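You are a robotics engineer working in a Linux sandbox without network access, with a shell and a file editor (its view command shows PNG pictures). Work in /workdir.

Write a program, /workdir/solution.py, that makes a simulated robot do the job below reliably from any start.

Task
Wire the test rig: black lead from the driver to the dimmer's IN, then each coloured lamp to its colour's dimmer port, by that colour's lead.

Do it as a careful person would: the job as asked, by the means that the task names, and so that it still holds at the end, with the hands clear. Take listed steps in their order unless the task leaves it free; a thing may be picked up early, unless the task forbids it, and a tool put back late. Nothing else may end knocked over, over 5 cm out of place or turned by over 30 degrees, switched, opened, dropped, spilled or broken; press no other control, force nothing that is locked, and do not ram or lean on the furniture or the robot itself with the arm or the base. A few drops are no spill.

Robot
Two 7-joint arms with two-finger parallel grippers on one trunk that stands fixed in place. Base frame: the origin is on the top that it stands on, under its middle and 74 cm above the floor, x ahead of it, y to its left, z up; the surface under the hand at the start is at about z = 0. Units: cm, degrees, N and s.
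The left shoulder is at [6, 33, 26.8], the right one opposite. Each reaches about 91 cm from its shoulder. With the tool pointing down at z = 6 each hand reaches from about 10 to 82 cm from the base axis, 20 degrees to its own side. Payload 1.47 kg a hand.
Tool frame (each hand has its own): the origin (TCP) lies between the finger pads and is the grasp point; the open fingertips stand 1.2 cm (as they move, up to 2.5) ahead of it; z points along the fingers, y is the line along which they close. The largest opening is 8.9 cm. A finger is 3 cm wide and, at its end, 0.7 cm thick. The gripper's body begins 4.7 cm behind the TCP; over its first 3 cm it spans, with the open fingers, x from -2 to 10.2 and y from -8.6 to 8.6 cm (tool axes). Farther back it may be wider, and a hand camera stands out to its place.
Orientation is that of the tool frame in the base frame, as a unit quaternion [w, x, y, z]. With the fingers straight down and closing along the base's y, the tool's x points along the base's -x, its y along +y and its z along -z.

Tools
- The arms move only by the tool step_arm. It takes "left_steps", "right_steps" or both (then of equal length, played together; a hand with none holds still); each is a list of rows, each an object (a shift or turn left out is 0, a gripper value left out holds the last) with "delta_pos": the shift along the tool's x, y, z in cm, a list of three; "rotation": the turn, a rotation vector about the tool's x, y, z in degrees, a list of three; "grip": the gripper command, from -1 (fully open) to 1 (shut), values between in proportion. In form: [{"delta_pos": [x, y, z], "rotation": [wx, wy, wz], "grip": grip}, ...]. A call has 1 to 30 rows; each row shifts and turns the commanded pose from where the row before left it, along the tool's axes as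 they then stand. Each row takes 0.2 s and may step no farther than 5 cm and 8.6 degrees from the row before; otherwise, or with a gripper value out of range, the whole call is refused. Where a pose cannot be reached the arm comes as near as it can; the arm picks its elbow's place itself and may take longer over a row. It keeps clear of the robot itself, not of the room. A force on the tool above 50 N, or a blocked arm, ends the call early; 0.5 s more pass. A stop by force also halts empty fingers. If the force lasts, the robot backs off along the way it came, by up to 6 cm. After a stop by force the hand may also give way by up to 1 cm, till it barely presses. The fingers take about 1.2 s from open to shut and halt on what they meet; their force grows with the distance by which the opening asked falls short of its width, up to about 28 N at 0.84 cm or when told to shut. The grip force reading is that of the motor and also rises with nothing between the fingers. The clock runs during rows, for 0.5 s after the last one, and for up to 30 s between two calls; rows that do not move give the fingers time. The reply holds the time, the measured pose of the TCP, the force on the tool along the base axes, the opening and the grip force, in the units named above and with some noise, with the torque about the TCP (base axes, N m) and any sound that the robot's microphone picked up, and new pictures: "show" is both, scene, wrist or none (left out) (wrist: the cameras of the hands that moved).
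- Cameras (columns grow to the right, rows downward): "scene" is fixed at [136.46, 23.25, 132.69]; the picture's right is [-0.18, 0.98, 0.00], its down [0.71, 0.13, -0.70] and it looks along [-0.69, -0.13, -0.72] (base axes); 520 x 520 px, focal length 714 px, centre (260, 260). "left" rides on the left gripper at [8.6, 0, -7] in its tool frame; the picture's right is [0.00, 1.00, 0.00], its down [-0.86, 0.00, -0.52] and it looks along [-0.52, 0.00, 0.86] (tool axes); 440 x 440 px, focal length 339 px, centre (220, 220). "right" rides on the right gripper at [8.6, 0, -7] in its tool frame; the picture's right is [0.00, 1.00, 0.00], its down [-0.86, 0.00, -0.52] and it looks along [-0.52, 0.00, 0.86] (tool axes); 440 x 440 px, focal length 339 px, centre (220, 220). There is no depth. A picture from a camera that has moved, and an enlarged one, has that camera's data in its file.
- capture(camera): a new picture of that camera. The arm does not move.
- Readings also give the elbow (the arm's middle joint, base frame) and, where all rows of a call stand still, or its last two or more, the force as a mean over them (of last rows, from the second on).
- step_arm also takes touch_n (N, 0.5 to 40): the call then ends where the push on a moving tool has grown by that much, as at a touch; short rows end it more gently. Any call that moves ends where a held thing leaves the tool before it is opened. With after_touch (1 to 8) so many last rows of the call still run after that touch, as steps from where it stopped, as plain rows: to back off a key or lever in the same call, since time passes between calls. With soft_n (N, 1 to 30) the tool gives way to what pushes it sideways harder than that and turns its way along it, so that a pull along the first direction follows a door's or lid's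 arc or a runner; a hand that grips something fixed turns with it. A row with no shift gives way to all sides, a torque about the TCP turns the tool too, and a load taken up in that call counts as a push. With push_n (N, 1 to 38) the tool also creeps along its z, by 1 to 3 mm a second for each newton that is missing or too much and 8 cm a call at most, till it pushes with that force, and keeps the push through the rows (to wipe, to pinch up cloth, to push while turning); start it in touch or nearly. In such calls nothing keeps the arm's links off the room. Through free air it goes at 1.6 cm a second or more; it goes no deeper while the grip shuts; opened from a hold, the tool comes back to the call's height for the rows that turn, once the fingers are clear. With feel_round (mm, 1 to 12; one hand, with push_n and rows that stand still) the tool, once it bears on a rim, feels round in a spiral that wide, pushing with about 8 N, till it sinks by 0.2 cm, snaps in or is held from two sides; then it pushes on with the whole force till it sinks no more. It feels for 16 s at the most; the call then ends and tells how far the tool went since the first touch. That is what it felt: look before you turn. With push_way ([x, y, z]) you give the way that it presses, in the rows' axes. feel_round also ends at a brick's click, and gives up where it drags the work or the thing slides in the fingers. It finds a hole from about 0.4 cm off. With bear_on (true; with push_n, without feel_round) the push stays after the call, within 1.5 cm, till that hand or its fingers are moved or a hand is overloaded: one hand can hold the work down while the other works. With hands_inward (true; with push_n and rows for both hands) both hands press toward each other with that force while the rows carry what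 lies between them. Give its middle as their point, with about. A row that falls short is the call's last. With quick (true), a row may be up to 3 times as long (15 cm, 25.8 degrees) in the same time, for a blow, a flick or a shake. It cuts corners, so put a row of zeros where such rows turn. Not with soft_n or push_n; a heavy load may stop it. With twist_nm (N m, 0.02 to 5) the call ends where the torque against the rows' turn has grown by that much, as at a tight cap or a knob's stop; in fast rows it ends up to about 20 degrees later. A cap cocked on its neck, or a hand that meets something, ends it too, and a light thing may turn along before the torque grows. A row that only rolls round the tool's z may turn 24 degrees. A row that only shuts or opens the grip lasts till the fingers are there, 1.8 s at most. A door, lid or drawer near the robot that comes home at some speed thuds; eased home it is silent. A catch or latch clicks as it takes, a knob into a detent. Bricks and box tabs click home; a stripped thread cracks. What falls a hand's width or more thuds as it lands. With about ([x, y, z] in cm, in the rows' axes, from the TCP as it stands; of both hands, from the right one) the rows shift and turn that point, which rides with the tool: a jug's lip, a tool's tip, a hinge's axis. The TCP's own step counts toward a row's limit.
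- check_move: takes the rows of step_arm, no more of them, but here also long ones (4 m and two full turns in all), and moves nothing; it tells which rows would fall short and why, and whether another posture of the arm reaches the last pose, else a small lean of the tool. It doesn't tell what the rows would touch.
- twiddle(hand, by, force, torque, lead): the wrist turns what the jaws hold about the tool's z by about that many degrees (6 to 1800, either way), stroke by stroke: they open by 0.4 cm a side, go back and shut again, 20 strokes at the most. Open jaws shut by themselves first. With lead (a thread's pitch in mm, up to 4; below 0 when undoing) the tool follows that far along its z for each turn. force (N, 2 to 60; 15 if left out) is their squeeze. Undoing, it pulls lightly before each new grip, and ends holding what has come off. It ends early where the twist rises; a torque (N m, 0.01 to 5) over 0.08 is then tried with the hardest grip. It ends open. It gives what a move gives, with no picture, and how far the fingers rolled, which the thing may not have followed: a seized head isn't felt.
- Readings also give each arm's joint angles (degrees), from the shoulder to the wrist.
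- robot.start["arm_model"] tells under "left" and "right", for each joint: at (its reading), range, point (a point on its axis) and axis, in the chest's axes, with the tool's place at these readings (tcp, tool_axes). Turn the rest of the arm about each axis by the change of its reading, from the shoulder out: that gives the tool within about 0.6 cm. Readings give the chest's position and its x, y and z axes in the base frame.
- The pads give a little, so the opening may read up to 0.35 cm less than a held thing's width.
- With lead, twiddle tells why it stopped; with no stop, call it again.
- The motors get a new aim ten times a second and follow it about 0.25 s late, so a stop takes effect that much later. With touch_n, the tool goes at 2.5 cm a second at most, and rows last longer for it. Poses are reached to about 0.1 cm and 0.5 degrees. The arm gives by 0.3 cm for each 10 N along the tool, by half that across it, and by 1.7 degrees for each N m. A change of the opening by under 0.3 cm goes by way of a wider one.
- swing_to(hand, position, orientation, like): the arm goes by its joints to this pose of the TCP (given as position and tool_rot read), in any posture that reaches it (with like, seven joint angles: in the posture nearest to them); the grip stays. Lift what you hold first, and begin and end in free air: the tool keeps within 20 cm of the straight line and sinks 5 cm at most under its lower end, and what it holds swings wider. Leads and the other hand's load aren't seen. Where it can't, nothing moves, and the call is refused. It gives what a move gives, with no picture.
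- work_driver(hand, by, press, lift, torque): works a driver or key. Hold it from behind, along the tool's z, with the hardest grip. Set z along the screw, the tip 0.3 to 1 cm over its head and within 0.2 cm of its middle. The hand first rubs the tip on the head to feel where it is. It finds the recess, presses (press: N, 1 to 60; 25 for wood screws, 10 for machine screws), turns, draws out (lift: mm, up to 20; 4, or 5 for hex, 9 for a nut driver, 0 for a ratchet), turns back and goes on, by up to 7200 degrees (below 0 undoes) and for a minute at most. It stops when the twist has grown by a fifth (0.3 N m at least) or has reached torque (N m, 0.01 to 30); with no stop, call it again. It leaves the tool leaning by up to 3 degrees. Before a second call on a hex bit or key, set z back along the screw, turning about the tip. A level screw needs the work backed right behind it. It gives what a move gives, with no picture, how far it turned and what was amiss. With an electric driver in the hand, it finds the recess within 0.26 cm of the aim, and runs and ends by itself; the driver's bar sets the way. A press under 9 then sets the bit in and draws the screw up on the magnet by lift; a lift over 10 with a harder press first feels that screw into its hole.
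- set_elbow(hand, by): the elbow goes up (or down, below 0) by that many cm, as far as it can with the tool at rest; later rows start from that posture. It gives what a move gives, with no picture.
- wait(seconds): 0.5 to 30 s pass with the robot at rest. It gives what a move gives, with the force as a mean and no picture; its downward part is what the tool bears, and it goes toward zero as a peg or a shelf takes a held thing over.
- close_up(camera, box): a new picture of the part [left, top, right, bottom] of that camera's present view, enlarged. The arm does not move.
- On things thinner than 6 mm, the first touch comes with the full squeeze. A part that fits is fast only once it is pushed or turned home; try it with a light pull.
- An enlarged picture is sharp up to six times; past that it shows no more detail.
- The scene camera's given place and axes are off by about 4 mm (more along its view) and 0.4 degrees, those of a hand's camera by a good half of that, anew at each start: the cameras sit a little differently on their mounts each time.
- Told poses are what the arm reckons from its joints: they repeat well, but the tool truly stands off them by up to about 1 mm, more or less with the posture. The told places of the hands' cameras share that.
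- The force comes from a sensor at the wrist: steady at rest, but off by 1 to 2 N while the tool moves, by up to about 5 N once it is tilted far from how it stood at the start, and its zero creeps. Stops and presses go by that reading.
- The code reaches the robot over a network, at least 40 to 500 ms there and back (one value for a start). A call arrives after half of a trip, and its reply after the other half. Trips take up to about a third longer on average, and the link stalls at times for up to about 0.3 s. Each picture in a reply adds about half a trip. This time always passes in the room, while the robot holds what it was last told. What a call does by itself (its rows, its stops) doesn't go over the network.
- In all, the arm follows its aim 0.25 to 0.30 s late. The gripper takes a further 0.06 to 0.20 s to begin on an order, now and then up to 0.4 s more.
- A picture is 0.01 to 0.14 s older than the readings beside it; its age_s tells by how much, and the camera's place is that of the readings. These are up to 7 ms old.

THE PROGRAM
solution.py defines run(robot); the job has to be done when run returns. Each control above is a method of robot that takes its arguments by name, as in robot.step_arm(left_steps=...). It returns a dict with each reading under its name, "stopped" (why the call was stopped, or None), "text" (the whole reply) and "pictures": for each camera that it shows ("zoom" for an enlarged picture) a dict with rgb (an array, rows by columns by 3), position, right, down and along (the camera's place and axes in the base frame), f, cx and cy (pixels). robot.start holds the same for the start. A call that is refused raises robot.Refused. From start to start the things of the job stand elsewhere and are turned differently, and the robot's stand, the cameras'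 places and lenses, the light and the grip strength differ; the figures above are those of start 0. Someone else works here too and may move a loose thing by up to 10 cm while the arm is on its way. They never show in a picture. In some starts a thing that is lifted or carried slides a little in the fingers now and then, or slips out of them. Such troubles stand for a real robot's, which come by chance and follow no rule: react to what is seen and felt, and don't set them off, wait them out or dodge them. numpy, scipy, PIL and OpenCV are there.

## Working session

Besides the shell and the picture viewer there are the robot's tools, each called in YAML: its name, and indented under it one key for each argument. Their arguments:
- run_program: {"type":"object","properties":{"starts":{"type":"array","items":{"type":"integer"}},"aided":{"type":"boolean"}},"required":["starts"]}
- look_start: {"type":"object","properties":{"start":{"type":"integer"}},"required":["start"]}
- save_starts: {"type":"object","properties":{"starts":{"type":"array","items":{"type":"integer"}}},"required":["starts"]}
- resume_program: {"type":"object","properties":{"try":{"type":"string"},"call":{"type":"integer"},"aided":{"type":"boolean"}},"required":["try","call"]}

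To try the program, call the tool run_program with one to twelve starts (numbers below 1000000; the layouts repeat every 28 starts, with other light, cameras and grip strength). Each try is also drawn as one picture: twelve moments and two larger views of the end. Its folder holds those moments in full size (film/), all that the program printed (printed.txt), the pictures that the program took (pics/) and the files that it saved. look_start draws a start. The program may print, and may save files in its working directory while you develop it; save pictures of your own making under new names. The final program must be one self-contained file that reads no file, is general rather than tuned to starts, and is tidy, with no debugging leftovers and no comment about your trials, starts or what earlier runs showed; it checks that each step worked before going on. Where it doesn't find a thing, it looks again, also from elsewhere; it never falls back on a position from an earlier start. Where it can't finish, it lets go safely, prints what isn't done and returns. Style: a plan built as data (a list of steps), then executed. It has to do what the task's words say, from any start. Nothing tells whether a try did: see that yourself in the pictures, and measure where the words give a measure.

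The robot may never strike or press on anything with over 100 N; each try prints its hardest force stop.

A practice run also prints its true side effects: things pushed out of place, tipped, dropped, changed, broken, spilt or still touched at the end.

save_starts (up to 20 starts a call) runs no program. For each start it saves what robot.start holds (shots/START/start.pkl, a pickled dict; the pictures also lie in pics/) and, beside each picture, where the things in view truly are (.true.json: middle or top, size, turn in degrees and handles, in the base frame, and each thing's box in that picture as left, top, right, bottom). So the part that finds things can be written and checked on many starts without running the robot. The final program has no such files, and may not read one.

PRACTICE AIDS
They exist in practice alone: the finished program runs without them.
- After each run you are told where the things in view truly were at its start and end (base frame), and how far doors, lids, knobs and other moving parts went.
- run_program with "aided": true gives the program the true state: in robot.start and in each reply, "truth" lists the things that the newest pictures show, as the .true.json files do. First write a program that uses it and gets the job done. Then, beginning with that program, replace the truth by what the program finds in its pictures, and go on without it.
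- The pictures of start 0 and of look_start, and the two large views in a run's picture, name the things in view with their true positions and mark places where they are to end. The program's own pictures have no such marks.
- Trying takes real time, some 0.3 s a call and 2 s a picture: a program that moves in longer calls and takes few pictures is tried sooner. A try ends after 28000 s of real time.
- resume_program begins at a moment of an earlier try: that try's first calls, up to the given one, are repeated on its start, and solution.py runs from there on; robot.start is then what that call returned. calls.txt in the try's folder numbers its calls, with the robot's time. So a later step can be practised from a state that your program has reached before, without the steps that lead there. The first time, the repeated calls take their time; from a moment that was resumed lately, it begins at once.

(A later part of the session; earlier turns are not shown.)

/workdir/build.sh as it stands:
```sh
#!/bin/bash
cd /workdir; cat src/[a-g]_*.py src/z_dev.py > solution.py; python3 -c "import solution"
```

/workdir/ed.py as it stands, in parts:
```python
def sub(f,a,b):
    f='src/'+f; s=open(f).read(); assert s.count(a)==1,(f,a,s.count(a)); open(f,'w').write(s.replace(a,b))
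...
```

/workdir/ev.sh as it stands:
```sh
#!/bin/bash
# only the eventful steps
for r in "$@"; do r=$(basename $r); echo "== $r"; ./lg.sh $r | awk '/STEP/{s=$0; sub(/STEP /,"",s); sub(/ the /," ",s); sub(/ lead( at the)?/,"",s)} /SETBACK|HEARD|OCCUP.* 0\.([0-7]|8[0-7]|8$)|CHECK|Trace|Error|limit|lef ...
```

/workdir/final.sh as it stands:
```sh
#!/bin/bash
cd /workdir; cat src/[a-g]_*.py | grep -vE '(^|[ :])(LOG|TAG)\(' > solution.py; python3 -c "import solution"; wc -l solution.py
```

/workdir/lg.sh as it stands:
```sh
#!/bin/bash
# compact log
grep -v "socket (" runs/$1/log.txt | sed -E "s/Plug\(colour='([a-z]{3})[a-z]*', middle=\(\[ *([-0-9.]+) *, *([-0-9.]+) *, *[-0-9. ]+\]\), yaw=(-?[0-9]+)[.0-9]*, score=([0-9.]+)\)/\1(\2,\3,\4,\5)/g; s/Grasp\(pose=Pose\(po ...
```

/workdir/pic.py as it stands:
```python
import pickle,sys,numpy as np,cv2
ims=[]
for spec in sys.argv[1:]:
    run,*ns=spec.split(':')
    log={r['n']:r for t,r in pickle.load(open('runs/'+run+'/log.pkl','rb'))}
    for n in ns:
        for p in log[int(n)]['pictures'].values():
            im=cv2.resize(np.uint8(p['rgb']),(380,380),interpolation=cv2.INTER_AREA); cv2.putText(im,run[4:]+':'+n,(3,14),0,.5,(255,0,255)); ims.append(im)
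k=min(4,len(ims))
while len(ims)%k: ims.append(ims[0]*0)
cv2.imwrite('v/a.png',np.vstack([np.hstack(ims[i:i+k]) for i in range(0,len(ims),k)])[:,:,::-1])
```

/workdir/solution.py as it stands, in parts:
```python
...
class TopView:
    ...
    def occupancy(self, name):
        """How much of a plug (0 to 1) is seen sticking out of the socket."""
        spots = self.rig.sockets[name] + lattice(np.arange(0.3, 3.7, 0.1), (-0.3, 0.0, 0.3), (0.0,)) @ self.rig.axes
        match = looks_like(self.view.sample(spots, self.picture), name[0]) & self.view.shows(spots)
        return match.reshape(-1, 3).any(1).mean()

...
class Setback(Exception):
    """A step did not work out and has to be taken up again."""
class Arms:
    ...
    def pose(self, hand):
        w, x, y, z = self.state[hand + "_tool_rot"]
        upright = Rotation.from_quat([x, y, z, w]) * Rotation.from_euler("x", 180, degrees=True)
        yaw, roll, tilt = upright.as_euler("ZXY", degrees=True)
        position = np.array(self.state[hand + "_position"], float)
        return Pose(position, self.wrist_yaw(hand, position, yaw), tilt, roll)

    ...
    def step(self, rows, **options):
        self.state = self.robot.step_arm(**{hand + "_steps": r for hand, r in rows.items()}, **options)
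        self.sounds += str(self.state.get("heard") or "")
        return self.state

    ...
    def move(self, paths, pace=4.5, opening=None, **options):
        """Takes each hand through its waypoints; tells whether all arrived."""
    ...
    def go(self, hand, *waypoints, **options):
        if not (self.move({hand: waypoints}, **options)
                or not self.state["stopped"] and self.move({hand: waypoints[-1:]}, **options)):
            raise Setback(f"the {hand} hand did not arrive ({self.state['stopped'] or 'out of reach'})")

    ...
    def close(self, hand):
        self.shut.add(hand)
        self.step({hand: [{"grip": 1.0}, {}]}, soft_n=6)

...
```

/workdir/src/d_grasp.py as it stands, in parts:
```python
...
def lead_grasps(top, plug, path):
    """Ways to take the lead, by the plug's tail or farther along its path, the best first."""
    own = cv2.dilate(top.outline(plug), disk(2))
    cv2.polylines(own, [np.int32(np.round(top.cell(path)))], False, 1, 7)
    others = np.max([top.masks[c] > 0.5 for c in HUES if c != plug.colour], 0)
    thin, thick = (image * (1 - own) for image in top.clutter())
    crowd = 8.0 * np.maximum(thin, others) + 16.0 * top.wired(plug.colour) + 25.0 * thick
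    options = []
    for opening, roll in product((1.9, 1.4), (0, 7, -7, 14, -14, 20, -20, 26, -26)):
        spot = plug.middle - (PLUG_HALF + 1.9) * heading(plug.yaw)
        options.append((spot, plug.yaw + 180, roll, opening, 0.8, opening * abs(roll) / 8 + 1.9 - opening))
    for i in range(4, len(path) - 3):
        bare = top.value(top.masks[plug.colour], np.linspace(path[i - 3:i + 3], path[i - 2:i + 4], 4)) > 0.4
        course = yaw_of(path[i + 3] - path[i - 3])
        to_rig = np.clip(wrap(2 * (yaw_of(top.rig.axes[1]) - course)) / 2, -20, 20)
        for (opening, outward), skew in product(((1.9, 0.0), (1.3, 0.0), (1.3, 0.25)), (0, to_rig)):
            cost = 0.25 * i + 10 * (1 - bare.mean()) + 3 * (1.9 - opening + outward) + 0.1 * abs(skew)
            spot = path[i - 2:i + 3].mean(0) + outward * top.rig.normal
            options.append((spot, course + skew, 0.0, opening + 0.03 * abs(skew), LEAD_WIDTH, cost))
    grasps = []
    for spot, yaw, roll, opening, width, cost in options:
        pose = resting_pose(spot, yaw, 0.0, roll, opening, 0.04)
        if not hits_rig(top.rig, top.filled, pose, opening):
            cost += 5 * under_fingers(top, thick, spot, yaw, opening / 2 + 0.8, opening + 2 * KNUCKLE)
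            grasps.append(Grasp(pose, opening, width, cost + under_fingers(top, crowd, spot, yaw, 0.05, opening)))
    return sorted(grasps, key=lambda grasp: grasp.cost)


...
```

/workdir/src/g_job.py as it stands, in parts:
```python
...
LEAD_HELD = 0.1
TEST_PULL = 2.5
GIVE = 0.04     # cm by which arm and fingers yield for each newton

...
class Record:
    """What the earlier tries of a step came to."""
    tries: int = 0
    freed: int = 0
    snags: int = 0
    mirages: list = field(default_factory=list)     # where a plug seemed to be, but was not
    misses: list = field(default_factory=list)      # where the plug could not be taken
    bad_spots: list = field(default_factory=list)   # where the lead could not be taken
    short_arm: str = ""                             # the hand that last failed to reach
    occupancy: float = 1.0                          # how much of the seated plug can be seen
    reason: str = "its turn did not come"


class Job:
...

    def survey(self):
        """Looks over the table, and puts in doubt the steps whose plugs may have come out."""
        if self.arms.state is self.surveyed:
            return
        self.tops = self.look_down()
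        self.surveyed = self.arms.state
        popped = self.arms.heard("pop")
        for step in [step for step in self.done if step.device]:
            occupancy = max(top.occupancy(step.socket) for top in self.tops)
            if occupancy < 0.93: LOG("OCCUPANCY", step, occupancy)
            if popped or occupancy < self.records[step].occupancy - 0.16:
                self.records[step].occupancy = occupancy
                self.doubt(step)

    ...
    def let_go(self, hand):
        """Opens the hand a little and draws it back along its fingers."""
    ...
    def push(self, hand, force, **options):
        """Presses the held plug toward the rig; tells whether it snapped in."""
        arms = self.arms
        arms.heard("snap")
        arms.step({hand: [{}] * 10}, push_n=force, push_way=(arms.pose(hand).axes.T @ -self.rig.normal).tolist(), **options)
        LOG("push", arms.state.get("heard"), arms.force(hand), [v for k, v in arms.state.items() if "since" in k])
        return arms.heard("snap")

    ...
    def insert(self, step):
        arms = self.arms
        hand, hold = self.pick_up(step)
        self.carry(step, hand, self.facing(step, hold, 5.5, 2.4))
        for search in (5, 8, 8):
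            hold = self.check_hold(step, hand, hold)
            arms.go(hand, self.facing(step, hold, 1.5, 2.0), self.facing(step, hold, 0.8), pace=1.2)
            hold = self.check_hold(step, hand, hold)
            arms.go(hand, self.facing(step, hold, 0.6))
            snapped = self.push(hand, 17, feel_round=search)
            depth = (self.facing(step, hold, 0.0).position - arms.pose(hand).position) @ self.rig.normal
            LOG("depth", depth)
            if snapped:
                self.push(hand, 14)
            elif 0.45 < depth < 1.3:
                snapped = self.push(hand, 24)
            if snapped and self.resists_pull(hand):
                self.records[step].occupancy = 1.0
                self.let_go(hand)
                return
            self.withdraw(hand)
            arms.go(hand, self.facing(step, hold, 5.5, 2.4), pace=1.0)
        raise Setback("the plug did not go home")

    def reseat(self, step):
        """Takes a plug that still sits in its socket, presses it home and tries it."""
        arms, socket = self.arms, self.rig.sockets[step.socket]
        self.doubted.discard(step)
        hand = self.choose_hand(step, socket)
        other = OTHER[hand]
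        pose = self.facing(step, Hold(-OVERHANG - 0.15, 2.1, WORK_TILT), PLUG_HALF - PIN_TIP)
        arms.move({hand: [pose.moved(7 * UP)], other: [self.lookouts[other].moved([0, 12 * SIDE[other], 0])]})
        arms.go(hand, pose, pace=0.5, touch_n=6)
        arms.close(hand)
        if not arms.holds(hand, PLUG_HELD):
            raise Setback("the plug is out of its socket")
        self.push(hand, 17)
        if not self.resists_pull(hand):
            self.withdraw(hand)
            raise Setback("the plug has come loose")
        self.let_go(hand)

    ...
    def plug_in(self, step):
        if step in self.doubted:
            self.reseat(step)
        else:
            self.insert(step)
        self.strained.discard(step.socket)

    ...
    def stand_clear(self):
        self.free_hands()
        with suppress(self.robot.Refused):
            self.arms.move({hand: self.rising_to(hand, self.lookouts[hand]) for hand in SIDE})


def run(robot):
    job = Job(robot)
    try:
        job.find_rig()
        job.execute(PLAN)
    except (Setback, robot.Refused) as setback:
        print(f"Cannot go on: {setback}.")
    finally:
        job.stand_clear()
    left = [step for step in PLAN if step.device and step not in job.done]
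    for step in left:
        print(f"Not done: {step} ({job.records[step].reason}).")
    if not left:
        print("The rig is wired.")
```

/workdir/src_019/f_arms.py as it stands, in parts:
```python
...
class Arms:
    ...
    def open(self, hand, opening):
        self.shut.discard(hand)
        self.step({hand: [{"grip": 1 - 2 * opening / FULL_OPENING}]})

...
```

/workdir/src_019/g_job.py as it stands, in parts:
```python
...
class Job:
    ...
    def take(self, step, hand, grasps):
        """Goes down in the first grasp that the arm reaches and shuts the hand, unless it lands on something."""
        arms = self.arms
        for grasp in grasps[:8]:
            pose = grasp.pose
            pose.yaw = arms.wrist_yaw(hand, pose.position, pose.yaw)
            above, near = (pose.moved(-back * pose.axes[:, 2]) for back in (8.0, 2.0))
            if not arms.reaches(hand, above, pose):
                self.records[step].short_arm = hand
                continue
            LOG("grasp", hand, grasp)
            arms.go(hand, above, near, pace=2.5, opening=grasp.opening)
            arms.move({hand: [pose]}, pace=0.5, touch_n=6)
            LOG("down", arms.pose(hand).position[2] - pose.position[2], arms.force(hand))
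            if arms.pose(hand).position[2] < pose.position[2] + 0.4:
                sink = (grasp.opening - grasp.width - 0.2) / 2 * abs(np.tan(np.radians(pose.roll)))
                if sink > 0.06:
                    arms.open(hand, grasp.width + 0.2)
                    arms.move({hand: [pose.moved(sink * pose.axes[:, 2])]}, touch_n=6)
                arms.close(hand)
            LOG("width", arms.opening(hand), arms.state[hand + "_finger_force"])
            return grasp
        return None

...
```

View /workdir/v/a.png

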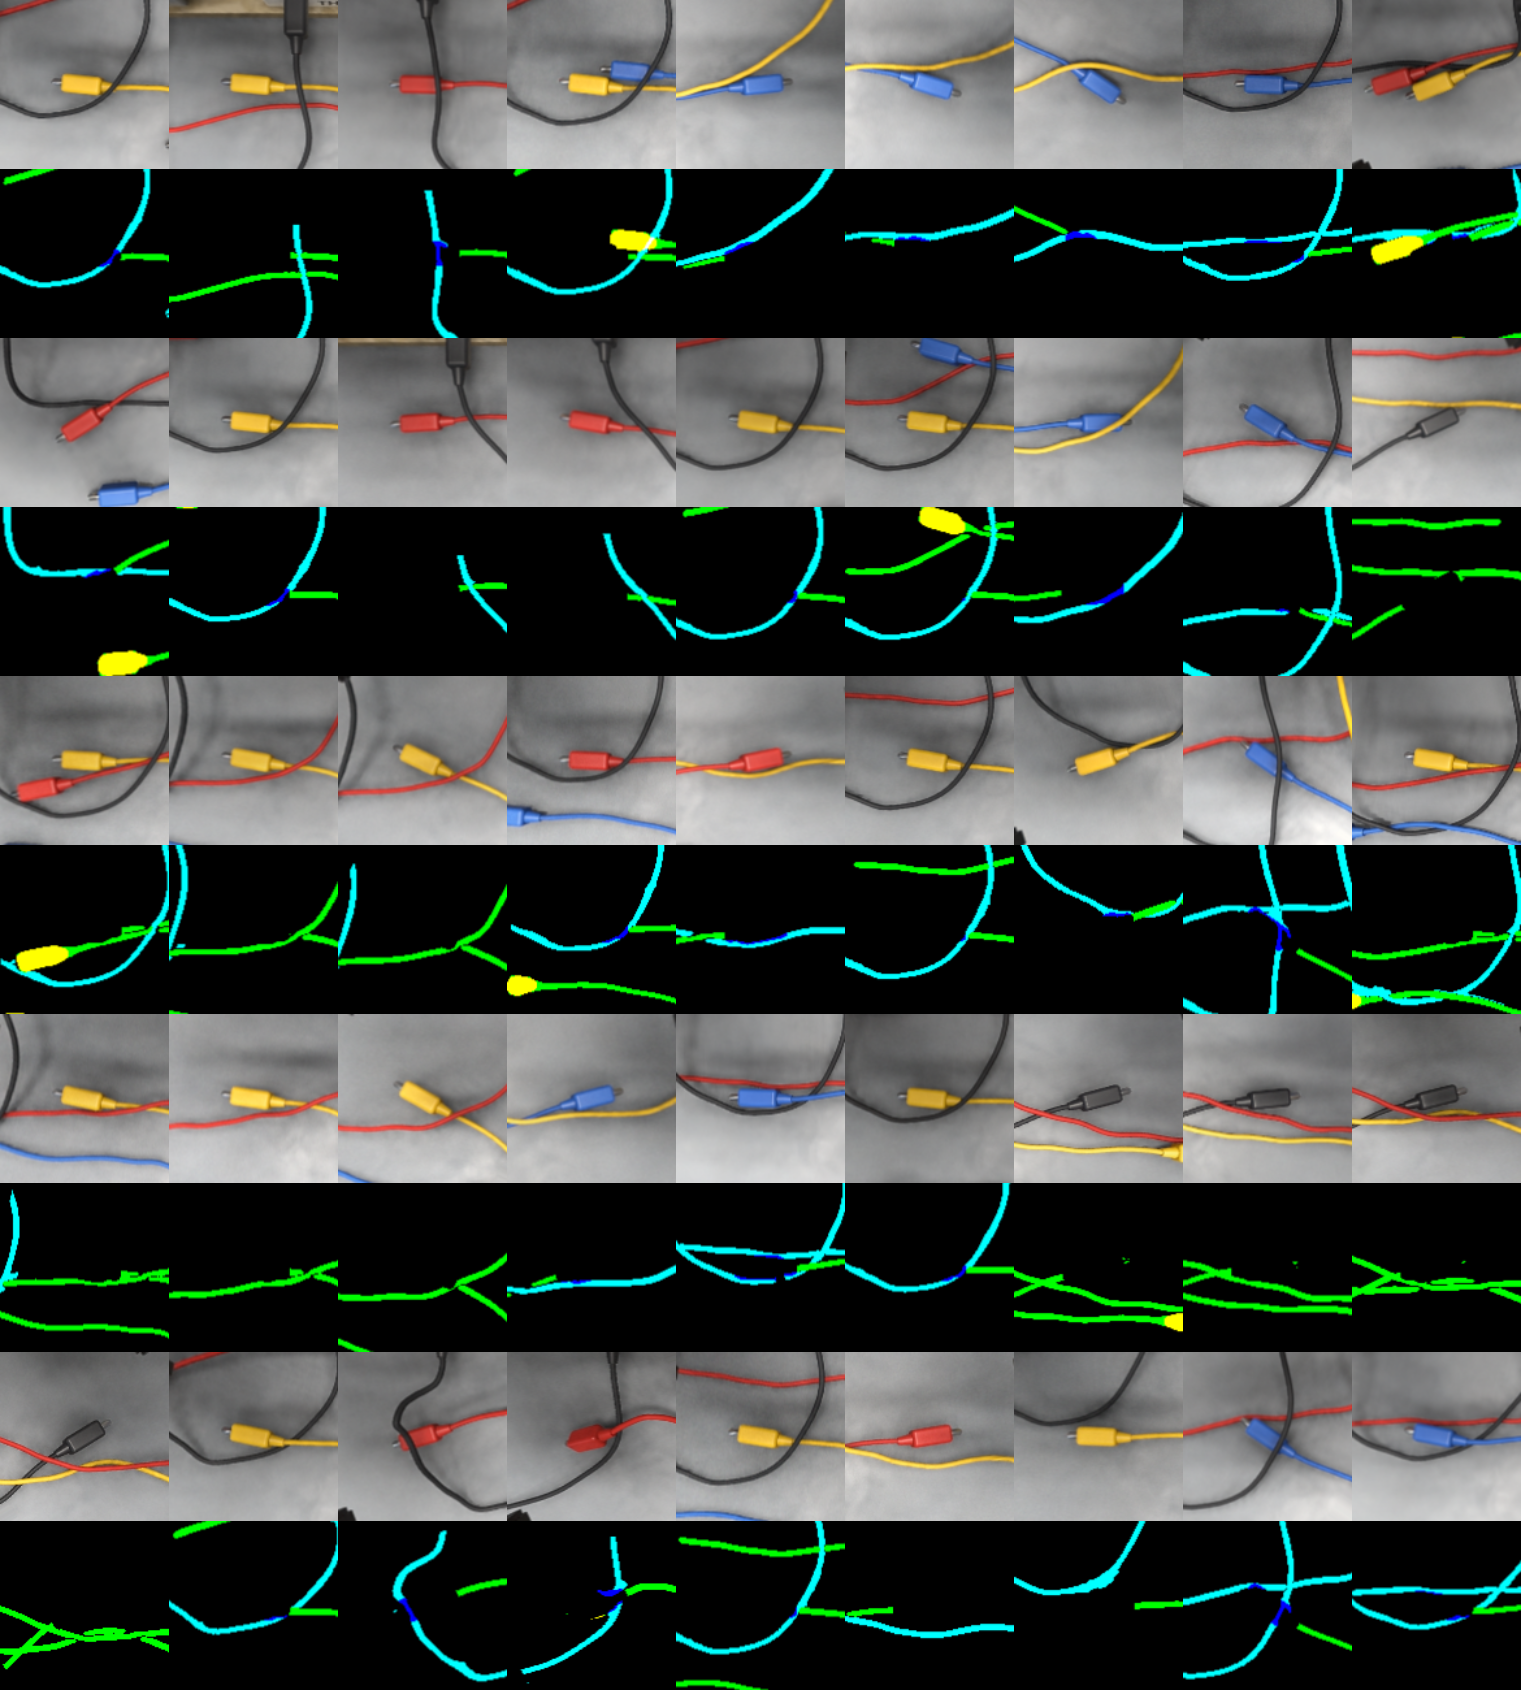

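```bash
cd /workdir && cat > lgstat.py <<'E'
import glob,re,numpy as np
rows=[]
for f in sorted(glob.glob('runs/01[6-9]_*/log.txt')+glob.glob('runs/02*/log.txt')):
    for blk in re.split(r'\n(?=\[[^\]]*\] STEP)',open(f).read()):
        m=re.search(r'grasp (\w+) .*position=\(\[([^\]]*)\]\).*width=(0\.[48]), cost=([\d.]+)',blk)
        if not m: continue
        out=re.search(r'SETBACK (.*)',blk)
        rows.append((float(m[4]),f[5:-8],re.match(r'\[(\d+)',blk)[1],blk.split('\n')[0].split('STEP')[1].replace(' the','').replace(' lead',''),m[2].replace(' ',''),m[3],'ok' if 'first had' in out[1] else out[1][:40],'POP' if 'pop' in blk else ''))
for lo,hi in((0,3),(3,6),(6,9),(9,99)):
    r=[x for x in rows if lo<=x[0]<hi]; print(lo,hi,len(r),sum(x[6]=='ok' for x in r),sum(x[7]=='POP' for x in r))
for x in sorted(rows):
    if x[0]>=8 or x[7]: print(*x)
E
python3 lgstat.py; ./lg.sh 022_start40019 | awk -F'[[ ]' '$2>=250 && $2<=345' | grep -v "other\|survey" | cut -c1-110 | head -50; python3 pic.py 022_start40019:250:263:271:278:304:319:334
```

```text
0 3 136 128 1
3 6 53 48 0
6 9 11 9 0
9 99 13 11 1
1.25 018_start1010 122  plug in yellow at dimmer 40.47,-3.36,2.52 0.4 the lead snagged POP
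8.89 021_start30024 126  plug in yellow at dimmer 32.31,6.3,2.52 0.4 ok 
9.0 022_start40019 319  plug in red at lamp 30.84,11.99,2.52 0.4 ok 
9.14 021_start30030 181  plug in blue at lamp 37.26,15.24,2.52 0.4 ok 
9.25 019_start20039 224  plug in red at dimmer 34.32,-2.83,2.52 0.4 ok 
10.3 017_start100 82  plug in black at dimmer 38.49,-14.66,2.52 0.4 ok 
10.88 018_start1004 67  plug in black at dimmer 41.24,6.5,2.52 0.4 ok 
11.5 022_start40019 304  plug in red at lamp 27.17,16.12,2.52 0.4 ok 
12.75 022_start40019 42  plug in black at dimmer 33.8,-9.46,2.52 0.4 ok 
12.78 022_start40019 139  plug in black at dimmer 34.37,-22.65,2.52 0.4 the lead could not be taken on its own 
13.25 022_start40019 57  plug in black at dimmer 34.08,-13.19,2.52 0.4 ok POP
14.97 016_start34 216  plug in red at dimmer 39.93,12.54,2.52 0.8 ok 
18.66 017_start100 112  plug in black at dimmer 38.4,3.47,2.52 0.8 ok 
18.68 019_start20035 111  plug in yellow at lamp 32.51,-10.85,2.52 0.4 the lead could not be taken on its own 
18.71 017_start100 97  plug in black at dimmer 36.66,-0.42,2.52 0.8 ok 
[250 p72 t412] STEP plug in the red lead at the lamp
[252 p73 t416] close [red(33.42,-17.39,-72,0.78)]
[253 p73 t416] grasp right [ 32.65, -14.07, 2.7 ]), y107.25, t0.0, r7), o1.9, width=0.8, c1.66)
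[255 p73 t421] down 0.01 [ 0.4 -0.1 0.1]
[256 p73 t423] width 0.68 21.5
[256 p73 t423] shift [0. 6. 0.] (([ 33.42, -11.39, 0.7 ]), -72.75)
[260 p73 t431] SETBACK the plug first had to be drawn into the open
[263 p75 t435] STEP plug in the red lead at the lamp
[265 p76 t440] close [red(33.51,-11.73,-71,0.87)]
[266 p76 t440] grasp right [ 33.24, -10.94, 2.75]), y108.75, t5.0, r0), o2.9, width=1.4, c0.0)
[268 p76 t444] down 0.07 [0.5 0.1 0.2]
[269 p76 t446] width 1.41 21.8
[271 p77 t449] hold [-0.93 1.84 26.09] 0.66 0.95
[271 p77 t449] SETBACK the plug does not sit well in the fingers
[278 p79 t460] STEP plug in the red lead at the lamp
[280 p80 t465] close [red(33.79,-11.3,-64,0.85)]
[281 p80 t465] grasp right [32.33, -8.23, 2.52]), y115.5, t0.0, r0), o1.9, width=0.8, c0.0)
[283 p80 t470] down 0.04 [0.6 0.1 0.1]
[284 p80 t471] width 0.68 21.2
[284 p80 t471] shift [-4.24 4.24 0. ] (([29.55, -7.06, 0.7 ]), -64.5)
[286 p80 t477] STOP (right hand): touch
[288 p80 t480] SETBACK the plug first had to be drawn into the open
[291 p82 t484] OCCUPANCY plug in the black lead at the dimmer 0.79
[291 p82 t484] STEP plug in the black lead at the dimmer
[295 p82 t494] push None [17.8 -5.1 -0.3] []
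[299 p82 t498] pull 3.43 0.11 2
[304 p84 t503] STEP plug in the red lead at the lamp
[306 p85 t509] close [red(33.45,-3.8,-15,0.68)]
[309 p86 t515] grasp right [27.17, 16.12, 2.52]), y61.50, t0.0, r0.0), o1.9, width=0.4, c11.5)
[311 p86 t521] down 0.04 [ 0.7 -0.1 -0.1]
[312 p86 t523] width 0.35 21.8
[312 p86 t523] shift [5.8 1.55 0. ] (([31.97, -3.02, 0.7 ]), -37.42)
[316 p86 t531] SETBACK the plug first had to be drawn into the open
[319 p88 t534] STEP plug in the red lead at the lamp
[321 p89 t541] close [red(33.18,-4.6,-28,0.73)]
[324 p90 t547] grasp right [30.84, 11.99, 2.52]), y74.99, t0.0, r0.0), o1.9, width=0.4, c9.0)
[326 p90 t553] down 0.02 [ 0.4 -0.6 1.7]
[327 p90 t555] width 0.33 21.8
[327 p90 t555] shift [5.8 1.55 0. ] (([32.28, -2.84, 0.7 ]), -75.40)
[331 p90 t563] SETBACK the plug first had to be drawn into the open
[334 p92 t567] STEP plug in the red lead at the lamp
[336 p93 t572] close [red(33.22,-4.59,-72,0.76)]
[337 p93 t572] grasp right [33.18, -3.71, 3.08]), y108.0, t5.0, r6), o2.3, width=1.4, c4.46)
[339 p93 t577] down 0.06 [0.2 0.2 0.6]
[340 p93 t578] width 1.41 22.2
[342 p94 t581] hold [-1.15 2.28 16.77] 0.74 0.96
[344 p95 t592] hold [-1.15 2.32 13.77] 0.72 1.0
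```

```bash
cd /workdir && python3 - <<'E'
from ed import *
sub('d_grasp.py','''    options = []
    for opening, roll in product((1.9, 1.4)''','''    seated_ends = [top.rig.sockets[name] for name in top.filled if name[0] == plug.colour]
    options = []
    for opening, roll in product((1.9, 1.4)''')
sub('d_grasp.py','''        for (opening, outward), skew in product(((1.9, 0.0), (1.3, 0.0), (1.3, 0.25)), (0, to_rig)):
            cost = 0.25 * i + 10''','''        leverage = sum(max(0.0, 15 - np.linalg.norm(path[i] - end)) for end in seated_ends)
        for (opening, outward), skew in product(((1.9, 0.0), (1.3, 0.0), (1.3, 0.25)), (0, to_rig)):
            cost = (0.25 + 0.1 * leverage) * i + 10''')
sub('g_job.py','''    snags: int = 0
''','''    snags: int = 0
    pushed: bool = False                            # whether a plug may have stayed in the socket
''')
sub('g_job.py','''    def survey(self):''','''    def occupancy(self, step):
        return max(top.occupancy(step.socket) for top in self.tops)

    def survey(self):''')
sub('g_job.py','''            occupancy = max(top.occupancy(step.socket) for top in self.tops)
            if''','''            occupancy = self.occupancy(step)
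            if''')
sub('g_job.py','''            snapped = self.push(hand, 17, feel_round=search)
''','''            self.records[step].pushed = True
            snapped = self.push(hand, 17, feel_round=search)
''')
sub('g_job.py','''        """Takes a plug that still sits in its socket, presses it home and tries it."""
        arms, socket = self.arms, self.rig.sockets[step.socket]
        self.doubted.discard(step)
''','''        """Takes a plug that still sits in its socket, presses it home and tries it; goes by sight if the way is barred."""
        arms, socket = self.arms, self.rig.sockets[step.socket]
        self.doubted.discard(step)
        self.records[step].pushed = False
''')
sub('g_job.py','''        arms.go(hand, pose, pace=0.5, touch_n=6)
        arms.close(hand)
''','''        arms.move({hand: [pose]}, pace=0.5, touch_n=6)
        if arms.pose(hand).position[2] > pose.position[2] + 0.5:
            self.let_go(hand)
            if self.occupancy(step) < SEEN_IN:
                raise Setback("the socket cannot be got at")
            return
        arms.close(hand)
''')
sub('g_job.py','''        if step in self.doubted:
            self.reseat(step)''','''        if step in self.doubted or self.records[step].pushed and self.occupancy(step) >= SEEN_IN:
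            self.reseat(step)''')
sub('g_job.py','''TEST_PULL = 2.5
''','''SEEN_IN = 0.78  # share of a plug that is seen when it sits in its socket
TEST_PULL = 2.5
''')
sub('g_job.py','''    except (Setback, robot.Refused) as setback:
        print(f"Cannot go on: {setback}.")
    finally:
        job.stand_clear()
''','''    except Exception as trouble:
        print(f"Cannot go on: {trouble!r}.")
    job.stand_clear()
''')
E
./final.sh; python3 -m pyflakes solution.py 2>&1 | head; awk 'length>124{print FILENAME":"FNR": "length}' solution.py; grep -nE "LOG|TAG|truth|pickle|open\(\"" solution.py; ./build.sh
```

```text
1421 solution.py
python3.13: No module named pyflakes
solution.py:295: 127
solution.py:594: 125
solution.py:679: 125
solution.py:708: 134
solution.py:1206: 128
```

run_program:
  starts: [40019,40047,40031,40032,40034,40036,40038,40039]

```text
start 40019: the program ran to its end; ended at 466 s after 269 calls; force stops 0; side effects: none; picture: runs/023_start40019/film.png
truly, at the start (base frame, cm): blue lead middle [45.0, 18.5, 0.2]; blue plug middle [46.4, -0.9, 0.7], turned -69.0 degrees; blue plug middle [43.6, 38.0, 0.7], turned 107.0 degrees; black lead middle [37.0, 1.8, 0.2]; black plug middle [40.7, -17.2, 0.7], turned -65.0 degrees; black plug middle [33.1, 20.7, 0.7], turned 128.0 degrees; yellow lead middle [36.7, -0.6, 0.3]; yellow plug middle [36.4, -26.4, 0.7], turned -70.0 degrees; yellow plug middle [37.7, 25.2, 0.7], turned 39.0 degrees; red lead middle [34.1, 9.7, 0.3]; red plug middle [30.3, -15.9, 0.7], turned -128.0 degrees; red plug middle [37.9, 35.3, 0.7], turned 84.0 degrees
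truly, at the end (base frame, cm): blue lead middle [35.6, 18.2, 2.2]; blue plug middle [25.6, 12.2, 4.3], turned -163.0 degrees; blue plug middle [25.6, 24.5, 4.3], turned -153.0 degrees; black lead middle [35.1, -7.5, 2.1]; black plug middle [25.6, -15.0, 4.2], turned -125.0 degrees; black plug middle [25.6, -2.1, 4.2], turned -175.0 degrees; yellow lead middle [35.8, 19.9, 1.7]; yellow plug middle [25.6, 2.6, 4.3], turned -164.0 degrees; yellow plug middle [25.6, 37.5, 4.2], turned 142.0 degrees; red lead middle [36.1, -10.2, 2.0]; red plug middle [25.6, -27.5, 4.3], turned 179.0 degrees; red plug middle [25.6, 7.4, 4.3], turned -177.0 degrees
The rig is wired.

start 40047: the program ran to its end; ended at 521 s after 280 calls; force stops 0; side effects: none; picture: runs/023_start40047/film.png
truly, at the start (base frame, cm): blue lead middle [45.0, 18.5, 0.2]; blue plug middle [46.4, -0.9, 0.7], turned -69.0 degrees; blue plug middle [43.6, 38.0, 0.7], turned 107.0 degrees; black lead middle [37.0, 1.8, 0.2]; black plug middle [40.7, -17.2, 0.7], turned -65.0 degrees; black plug middle [33.1, 20.7, 0.7], turned 128.0 degrees; yellow lead middle [36.7, -0.6, 0.3]; yellow plug middle [36.4, -26.4, 0.7], turned -70.0 degrees; yellow plug middle [37.7, 25.2, 0.7], turned 39.0 degrees; red lead middle [34.1, 9.7, 0.3]; red plug middle [30.3, -15.9, 0.7], turned -128.0 degrees; red plug middle [37.9, 35.3, 0.7], turned 84.0 degrees
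truly, at the end (base frame, cm): blue lead middle [35.6, 18.2, 2.2]; blue plug middle [25.6, 12.2, 4.3], turned -149.0 degrees; blue plug middle [25.6, 24.5, 4.3], turned -162.0 degrees; black lead middle [35.5, -7.9, 2.0]; black plug middle [25.6, -15.0, 4.2], turned 138.0 degrees; black plug middle [25.6, -2.2, 4.2], turned -128.0 degrees; yellow lead middle [35.8, 19.7, 1.7]; yellow plug middle [25.6, 2.6, 4.3], turned -170.0 degrees; yellow plug middle [25.6, 37.5, 4.2], turned 113.0 degrees; red lead middle [36.0, -10.1, 2.3]; red plug middle [25.6, -27.5, 4.3], turned -180.0 degrees; red plug middle [25.6, 7.4, 4.3], turned -171.0 degrees
The rig is wired.

start 40031: the program ran to its end; ended at 380 s after 216 calls; force stops 0; side effects: none; picture: runs/023_start40031/film.png
truly, at the start (base frame, cm): blue lead middle [43.3, 11.7, 0.2]; blue plug middle [46.8, -7.1, 0.7], turned -62.0 degrees; blue plug middle [38.2, 30.4, 0.7], turned 122.0 degrees; black lead middle [44.3, -1.4, 0.4]; black plug middle [45.2, -20.9, 0.7], turned -112.0 degrees; black plug middle [43.1, 17.9, 0.7], turned 102.0 degrees; yellow lead middle [32.4, 15.1, 0.2]; yellow plug middle [35.0, -10.7, 0.7], turned -86.0 degrees; yellow plug middle [29.7, 41.0, 0.7], turned 129.0 degrees; red lead middle [29.2, 3.8, 0.3]; red plug middle [27.0, -22.1, 0.7], turned -178.0 degrees; red plug middle [30.3, 29.8, 0.9], turned -175.0 degrees; round joiner middle [37.8, -44.0, 1.1], turned 90.0 degrees
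truly, at the end (base frame, cm): blue lead middle [35.6, 18.1, 2.2]; blue plug middle [25.6, 12.2, 4.3], turned -172.0 degrees; blue plug middle [25.6, 24.5, 4.3], turned -148.0 degrees; black lead middle [33.9, -4.8, 3.5]; black plug middle [25.6, -15.0, 4.2], turned 152.0 degrees; black plug middle [25.6, -2.1, 4.3], turned -139.0 degrees; yellow lead middle [35.3, 19.1, 1.8]; yellow plug middle [25.6, 2.6, 4.3], turned 177.0 degrees; yellow plug middle [25.6, 37.5, 4.2], turned -133.0 degrees; red lead middle [35.7, -10.3, 1.6]; red plug middle [25.6, -27.5, 4.3], turned 166.0 degrees; red plug middle [25.6, 7.4, 4.3], turned 166.0 degrees; round joiner middle [37.8, -44.0, 1.1], turned 90.0 degrees
The rig is wired.

start 40032: the program ran to its end; ended at 753 s after 420 calls; force stops 0; side effects: none; picture: runs/023_start40032/film.png
truly, at the start (base frame, cm): blue lead middle [41.2, 14.3, 0.2]; blue plug middle [44.2, -4.9, 0.7], turned -64.0 degrees; blue plug middle [38.1, 33.5, 0.7], turned 111.0 degrees; black lead middle [38.9, -8.2, 0.2]; black plug middle [37.5, -27.6, 0.7], turned -76.0 degrees; black plug middle [40.2, 11.2, 0.7], turned 103.0 degrees; yellow lead middle [27.1, 11.7, 0.2]; yellow plug middle [27.1, -14.1, 0.7], turned -80.0 degrees; yellow plug middle [29.9, 37.2, 0.7], turned 104.0 degrees; red lead middle [28.0, 2.5, 0.3]; red plug middle [29.2, -23.4, 0.7], turned -124.0 degrees; red plug middle [27.4, 28.3, 0.7], turned 90.0 degrees
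truly, at the end (base frame, cm): blue lead middle [35.6, 18.2, 2.2]; blue plug middle [25.6, 12.2, 4.3], turned -161.0 degrees; blue plug middle [25.6, 24.5, 4.3], turned -175.0 degrees; black lead middle [34.1, -5.9, 1.8]; black plug middle [25.6, -15.0, 4.1], turned 3.0 degrees; black plug middle [25.5, -2.2, 4.2], turned 88.0 degrees; yellow lead middle [33.4, 17.1, 1.6]; yellow plug middle [25.6, 2.6, 4.2], turned 118.0 degrees; yellow plug middle [25.5, 37.5, 4.2], turned 70.0 degrees; red lead middle [35.4, -9.9, 1.6]; red plug middle [25.6, -27.5, 4.2], turned 170.0 degrees; red plug middle [25.6, 7.4, 4.3], turned 175.0 degrees
The rig is wired.

start 40034: the program ran to its end; ended at 484 s after 293 calls; force stops 0; side effects: none; picture: runs/023_start40034/film.png
truly, at the start (base frame, cm): blue lead middle [42.7, 8.2, 0.2]; blue plug middle [43.7, -11.2, 0.7], turned -70.0 degrees; blue plug middle [41.6, 27.7, 0.7], turned 106.0 degrees; black lead middle [27.4, -12.7, 0.2]; black plug middle [26.7, -32.2, 0.7], turned -75.0 degrees; black plug middle [27.9, 6.7, 0.7], turned 105.0 degrees; yellow lead middle [36.3, -3.6, 0.3]; yellow plug middle [38.2, -29.5, 0.7], turned -83.0 degrees; yellow plug middle [32.8, 22.0, 0.7], turned 110.0 degrees; red lead middle [33.5, 5.1, 0.2]; red plug middle [29.7, -20.3, 0.7], turned -97.0 degrees; red plug middle [36.9, 30.4, 0.7], turned 68.0 degrees
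truly, at the end (base frame, cm): blue lead middle [35.6, 18.1, 2.3]; blue plug middle [25.6, 12.2, 4.3], turned -168.0 degrees; blue plug middle [25.6, 24.5, 4.3], turned -163.0 degrees; black lead middle [35.5, -8.4, 2.1]; black plug middle [25.6, -15.0, 4.3], turned 148.0 degrees; black plug middle [25.6, -2.2, 4.2], turned 157.0 degrees; yellow lead middle [35.8, 20.1, 1.7]; yellow plug middle [25.6, 2.6, 4.3], turned 160.0 degrees; yellow plug middle [25.6, 37.5, 4.2], turned 140.0 degrees; red lead middle [36.0, -10.0, 2.2]; red plug middle [25.6, -27.5, 4.2], turned 166.0 degrees; red plug middle [25.6, 7.4, 4.3], turned 167.0 degrees
The rig is wired.

start 40036: the program ran to its end; ended at 481 s after 260 calls; force stops 0; side effects: none; picture: runs/023_start40036/film.png
truly, at the start (base frame, cm): blue lead middle [40.6, 1.8, 0.2]; blue plug middle [37.2, -17.4, 0.7], turned -89.0 degrees; blue plug middle [44.1, 20.9, 0.7], turned 92.0 degrees; black lead middle [43.8, -8.0, 0.3]; black plug middle [46.2, -27.3, 0.7], turned -137.0 degrees; black plug middle [41.2, 11.3, 0.9], turned -173.0 degrees; yellow lead middle [32.2, 10.2, 0.2]; yellow plug middle [28.5, -15.5, 0.7], turned -97.0 degrees; yellow plug middle [35.9, 35.9, 0.7], turned 102.0 degrees; red lead middle [34.4, -4.1, 0.2]; red plug middle [29.4, -29.6, 0.7], turned -107.0 degrees; red plug middle [39.2, 21.4, 0.7], turned 77.0 degrees
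truly, at the end (base frame, cm): blue lead middle [35.6, 13.1, 2.2]; blue plug middle [25.6, 7.2, 4.3], turned -176.0 degrees; blue plug middle [25.6, 19.5, 4.3], turned -175.0 degrees; black lead middle [33.7, -9.5, 3.1]; black plug middle [25.6, -20.0, 4.3], turned 133.0 degrees; black plug middle [25.6, -7.1, 4.3], turned -139.0 degrees; yellow lead middle [35.3, 14.3, 1.7]; yellow plug middle [25.6, -2.4, 4.3], turned 179.0 degrees; yellow plug middle [25.6, 32.5, 4.3], turned -169.0 degrees; red lead middle [35.8, -14.7, 1.8]; red plug middle [25.6, -32.5, 4.2], turned -150.0 degrees; red plug middle [25.6, 2.4, 4.3], turned 173.0 degrees
The rig is wired.

start 40038: the program ran to its end; ended at 418 s after 256 calls; force stops 0; side effects: none; picture: runs/023_start40038/film.png
truly, at the start (base frame, cm): blue lead middle [40.9, 10.5, 0.2]; blue plug middle [41.8, -8.9, 0.7], turned -73.0 degrees; blue plug middle [39.9, 30.0, 0.7], turned 109.0 degrees; black lead middle [36.2, -7.8, 0.7]; black plug middle [34.8, -27.3, 0.7], turned -179.0 degrees; black plug middle [37.2, 11.7, 0.7], turned 177.0 degrees; yellow lead middle [37.3, 0.3, 0.2]; yellow plug middle [39.8, -25.5, 0.7], turned -89.0 degrees; yellow plug middle [34.4, 26.1, 0.7], turned 111.0 degrees; red lead middle [30.9, -3.1, 0.2]; red plug middle [31.0, -29.0, 0.7], turned -96.0 degrees; red plug middle [30.7, 22.9, 0.7], turned 88.0 degrees
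truly, at the end (base frame, cm): blue lead middle [35.6, 18.1, 2.2]; blue plug middle [25.6, 12.2, 4.3], turned -177.0 degrees; blue plug middle [25.6, 24.5, 4.3], turned -174.0 degrees; black lead middle [35.6, -8.2, 2.7]; black plug middle [25.6, -15.0, 4.2], turned 90.0 degrees; black plug middle [25.6, -2.2, 4.1], turned -90.0 degrees; yellow lead middle [35.7, 20.0, 1.7]; yellow plug middle [25.6, 2.6, 4.3], turned 168.0 degrees; yellow plug middle [25.6, 37.5, 4.2], turned 176.0 degrees; red lead middle [35.8, -10.2, 1.7]; red plug middle [25.6, -27.5, 4.3], turned -163.0 degrees; red plug middle [25.6, 7.4, 4.3], turned 163.0 degrees
The rig is wired.

start 40039: the program ran to its end; ended at 519 s after 258 calls; force stops 0; side effects: none; picture: runs/023_start40039/film.png
truly, at the start (base frame, cm): blue lead middle [44.7, 16.0, 0.3]; blue plug middle [42.3, -3.4, 0.8], turned -101.0 degrees; blue plug middle [46.7, 35.4, 0.7], turned 89.0 degrees; black lead middle [43.3, -0.6, 0.2]; black plug middle [45.7, -19.9, 0.7], turned -61.0 degrees; black plug middle [40.5, 18.7, 0.7], turned 118.0 degrees; yellow lead middle [32.1, -5.6, 0.2]; yellow plug middle [31.1, -31.5, 0.7], turned -91.0 degrees; yellow plug middle [33.1, 20.4, 0.7], turned 108.0 degrees; red lead middle [28.2, 4.2, 0.2]; red plug middle [27.1, -21.7, 0.7], turned -98.0 degrees; red plug middle [29.1, 30.2, 0.7], turned 86.0 degrees
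truly, at the end (base frame, cm): blue lead middle [35.6, 18.4, 2.2]; blue plug middle [25.6, 12.2, 4.3], turned -178.0 degrees; blue plug middle [25.6, 24.5, 4.3], turned -148.0 degrees; black lead middle [34.0, -4.9, 2.1]; black plug middle [25.6, -14.8, 4.2], turned -19.0 degrees; black plug middle [25.6, -2.1, 4.2], turned -85.0 degrees; yellow lead middle [34.5, 19.1, 1.4]; yellow plug middle [25.6, 2.6, 4.3], turned -175.0 degrees; yellow plug middle [25.6, 37.5, 4.2], turned 128.0 degrees; red lead middle [35.2, -9.3, 1.6]; red plug middle [25.6, -27.5, 4.2], turned 144.0 degrees; red plug middle [25.6, 7.4, 4.3], turned -177.0 degrees; round joiner middle [37.8, -44.0, 1.1], turned 90.0 degrees
The rig is wired.
```

```bash
cd /workdir; ./ev.sh runs/023_* | grep -v "lay out.*FREED" | cut -c1-100 | awk '/==/{r=$2} r~/40032/ || !/FREED/'; ./ev.sh runs/023_start40032 | grep "lay out"
```

```text
== 023_start40019
[42 p17 t65] plug in black dimmer: the lead could not be taken on its own
[129 p41 t221] plug in yellow dimmer: the plug was not gripped squarely
== 023_start40031
== 023_start40032
[20 p11 t29] lay out red: the lead could not be taken on its own
[35 p15 t59] lay out red: the lead could not be taken on its own
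[46 p19 t81] lay out red: neither the plug nor its lead can be got at
[53 p23 t93] lay out red: neither the plug nor its lead can be got at
[60 p27 t106] lay out red: neither the plug nor its lead can be got at
[183 p61 t329] plug in red lamp: FREED
[198 p65 t357] plug in red lamp: the lead could not be taken on its own
[207 p68 t372] plug in red lamp: FREED
[244 p78 t444] plug in red dimmer: FREED
[259 p82 t472] plug in red dimmer: the lead snagged
[274 p86 t501] plug in red dimmer: FREED
== 023_start40034
[204 p57 t338] plug in red dimmer: the lead could not be taken on its own
== 023_start40036
== 023_start40038
[113 p35 t181] plug in yellow dimmer: the lead could not be taken on its own
== 023_start40039
== 023_start40047
[42 p17 t68] plug in black dimmer: the lead could not be taken on its own
[68 p25 t118] plug in black dimmer: the plug was not gripped squarely
[20 p11 t29] lay out red: the lead could not be taken on its own
[35 p15 t59] lay out red: the lead could not be taken on its own
[46 p19 t81] lay out red: neither the plug nor its lead can be got at
[53 p23 t93] lay out red: neither the plug nor its lead can be got at
[60 p27 t106] lay out red: neither the plug nor its lead can be got at
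[67 p31 t119] lay out yellow: FREED
[80 p34 t144] lay out yellow: FREED
```

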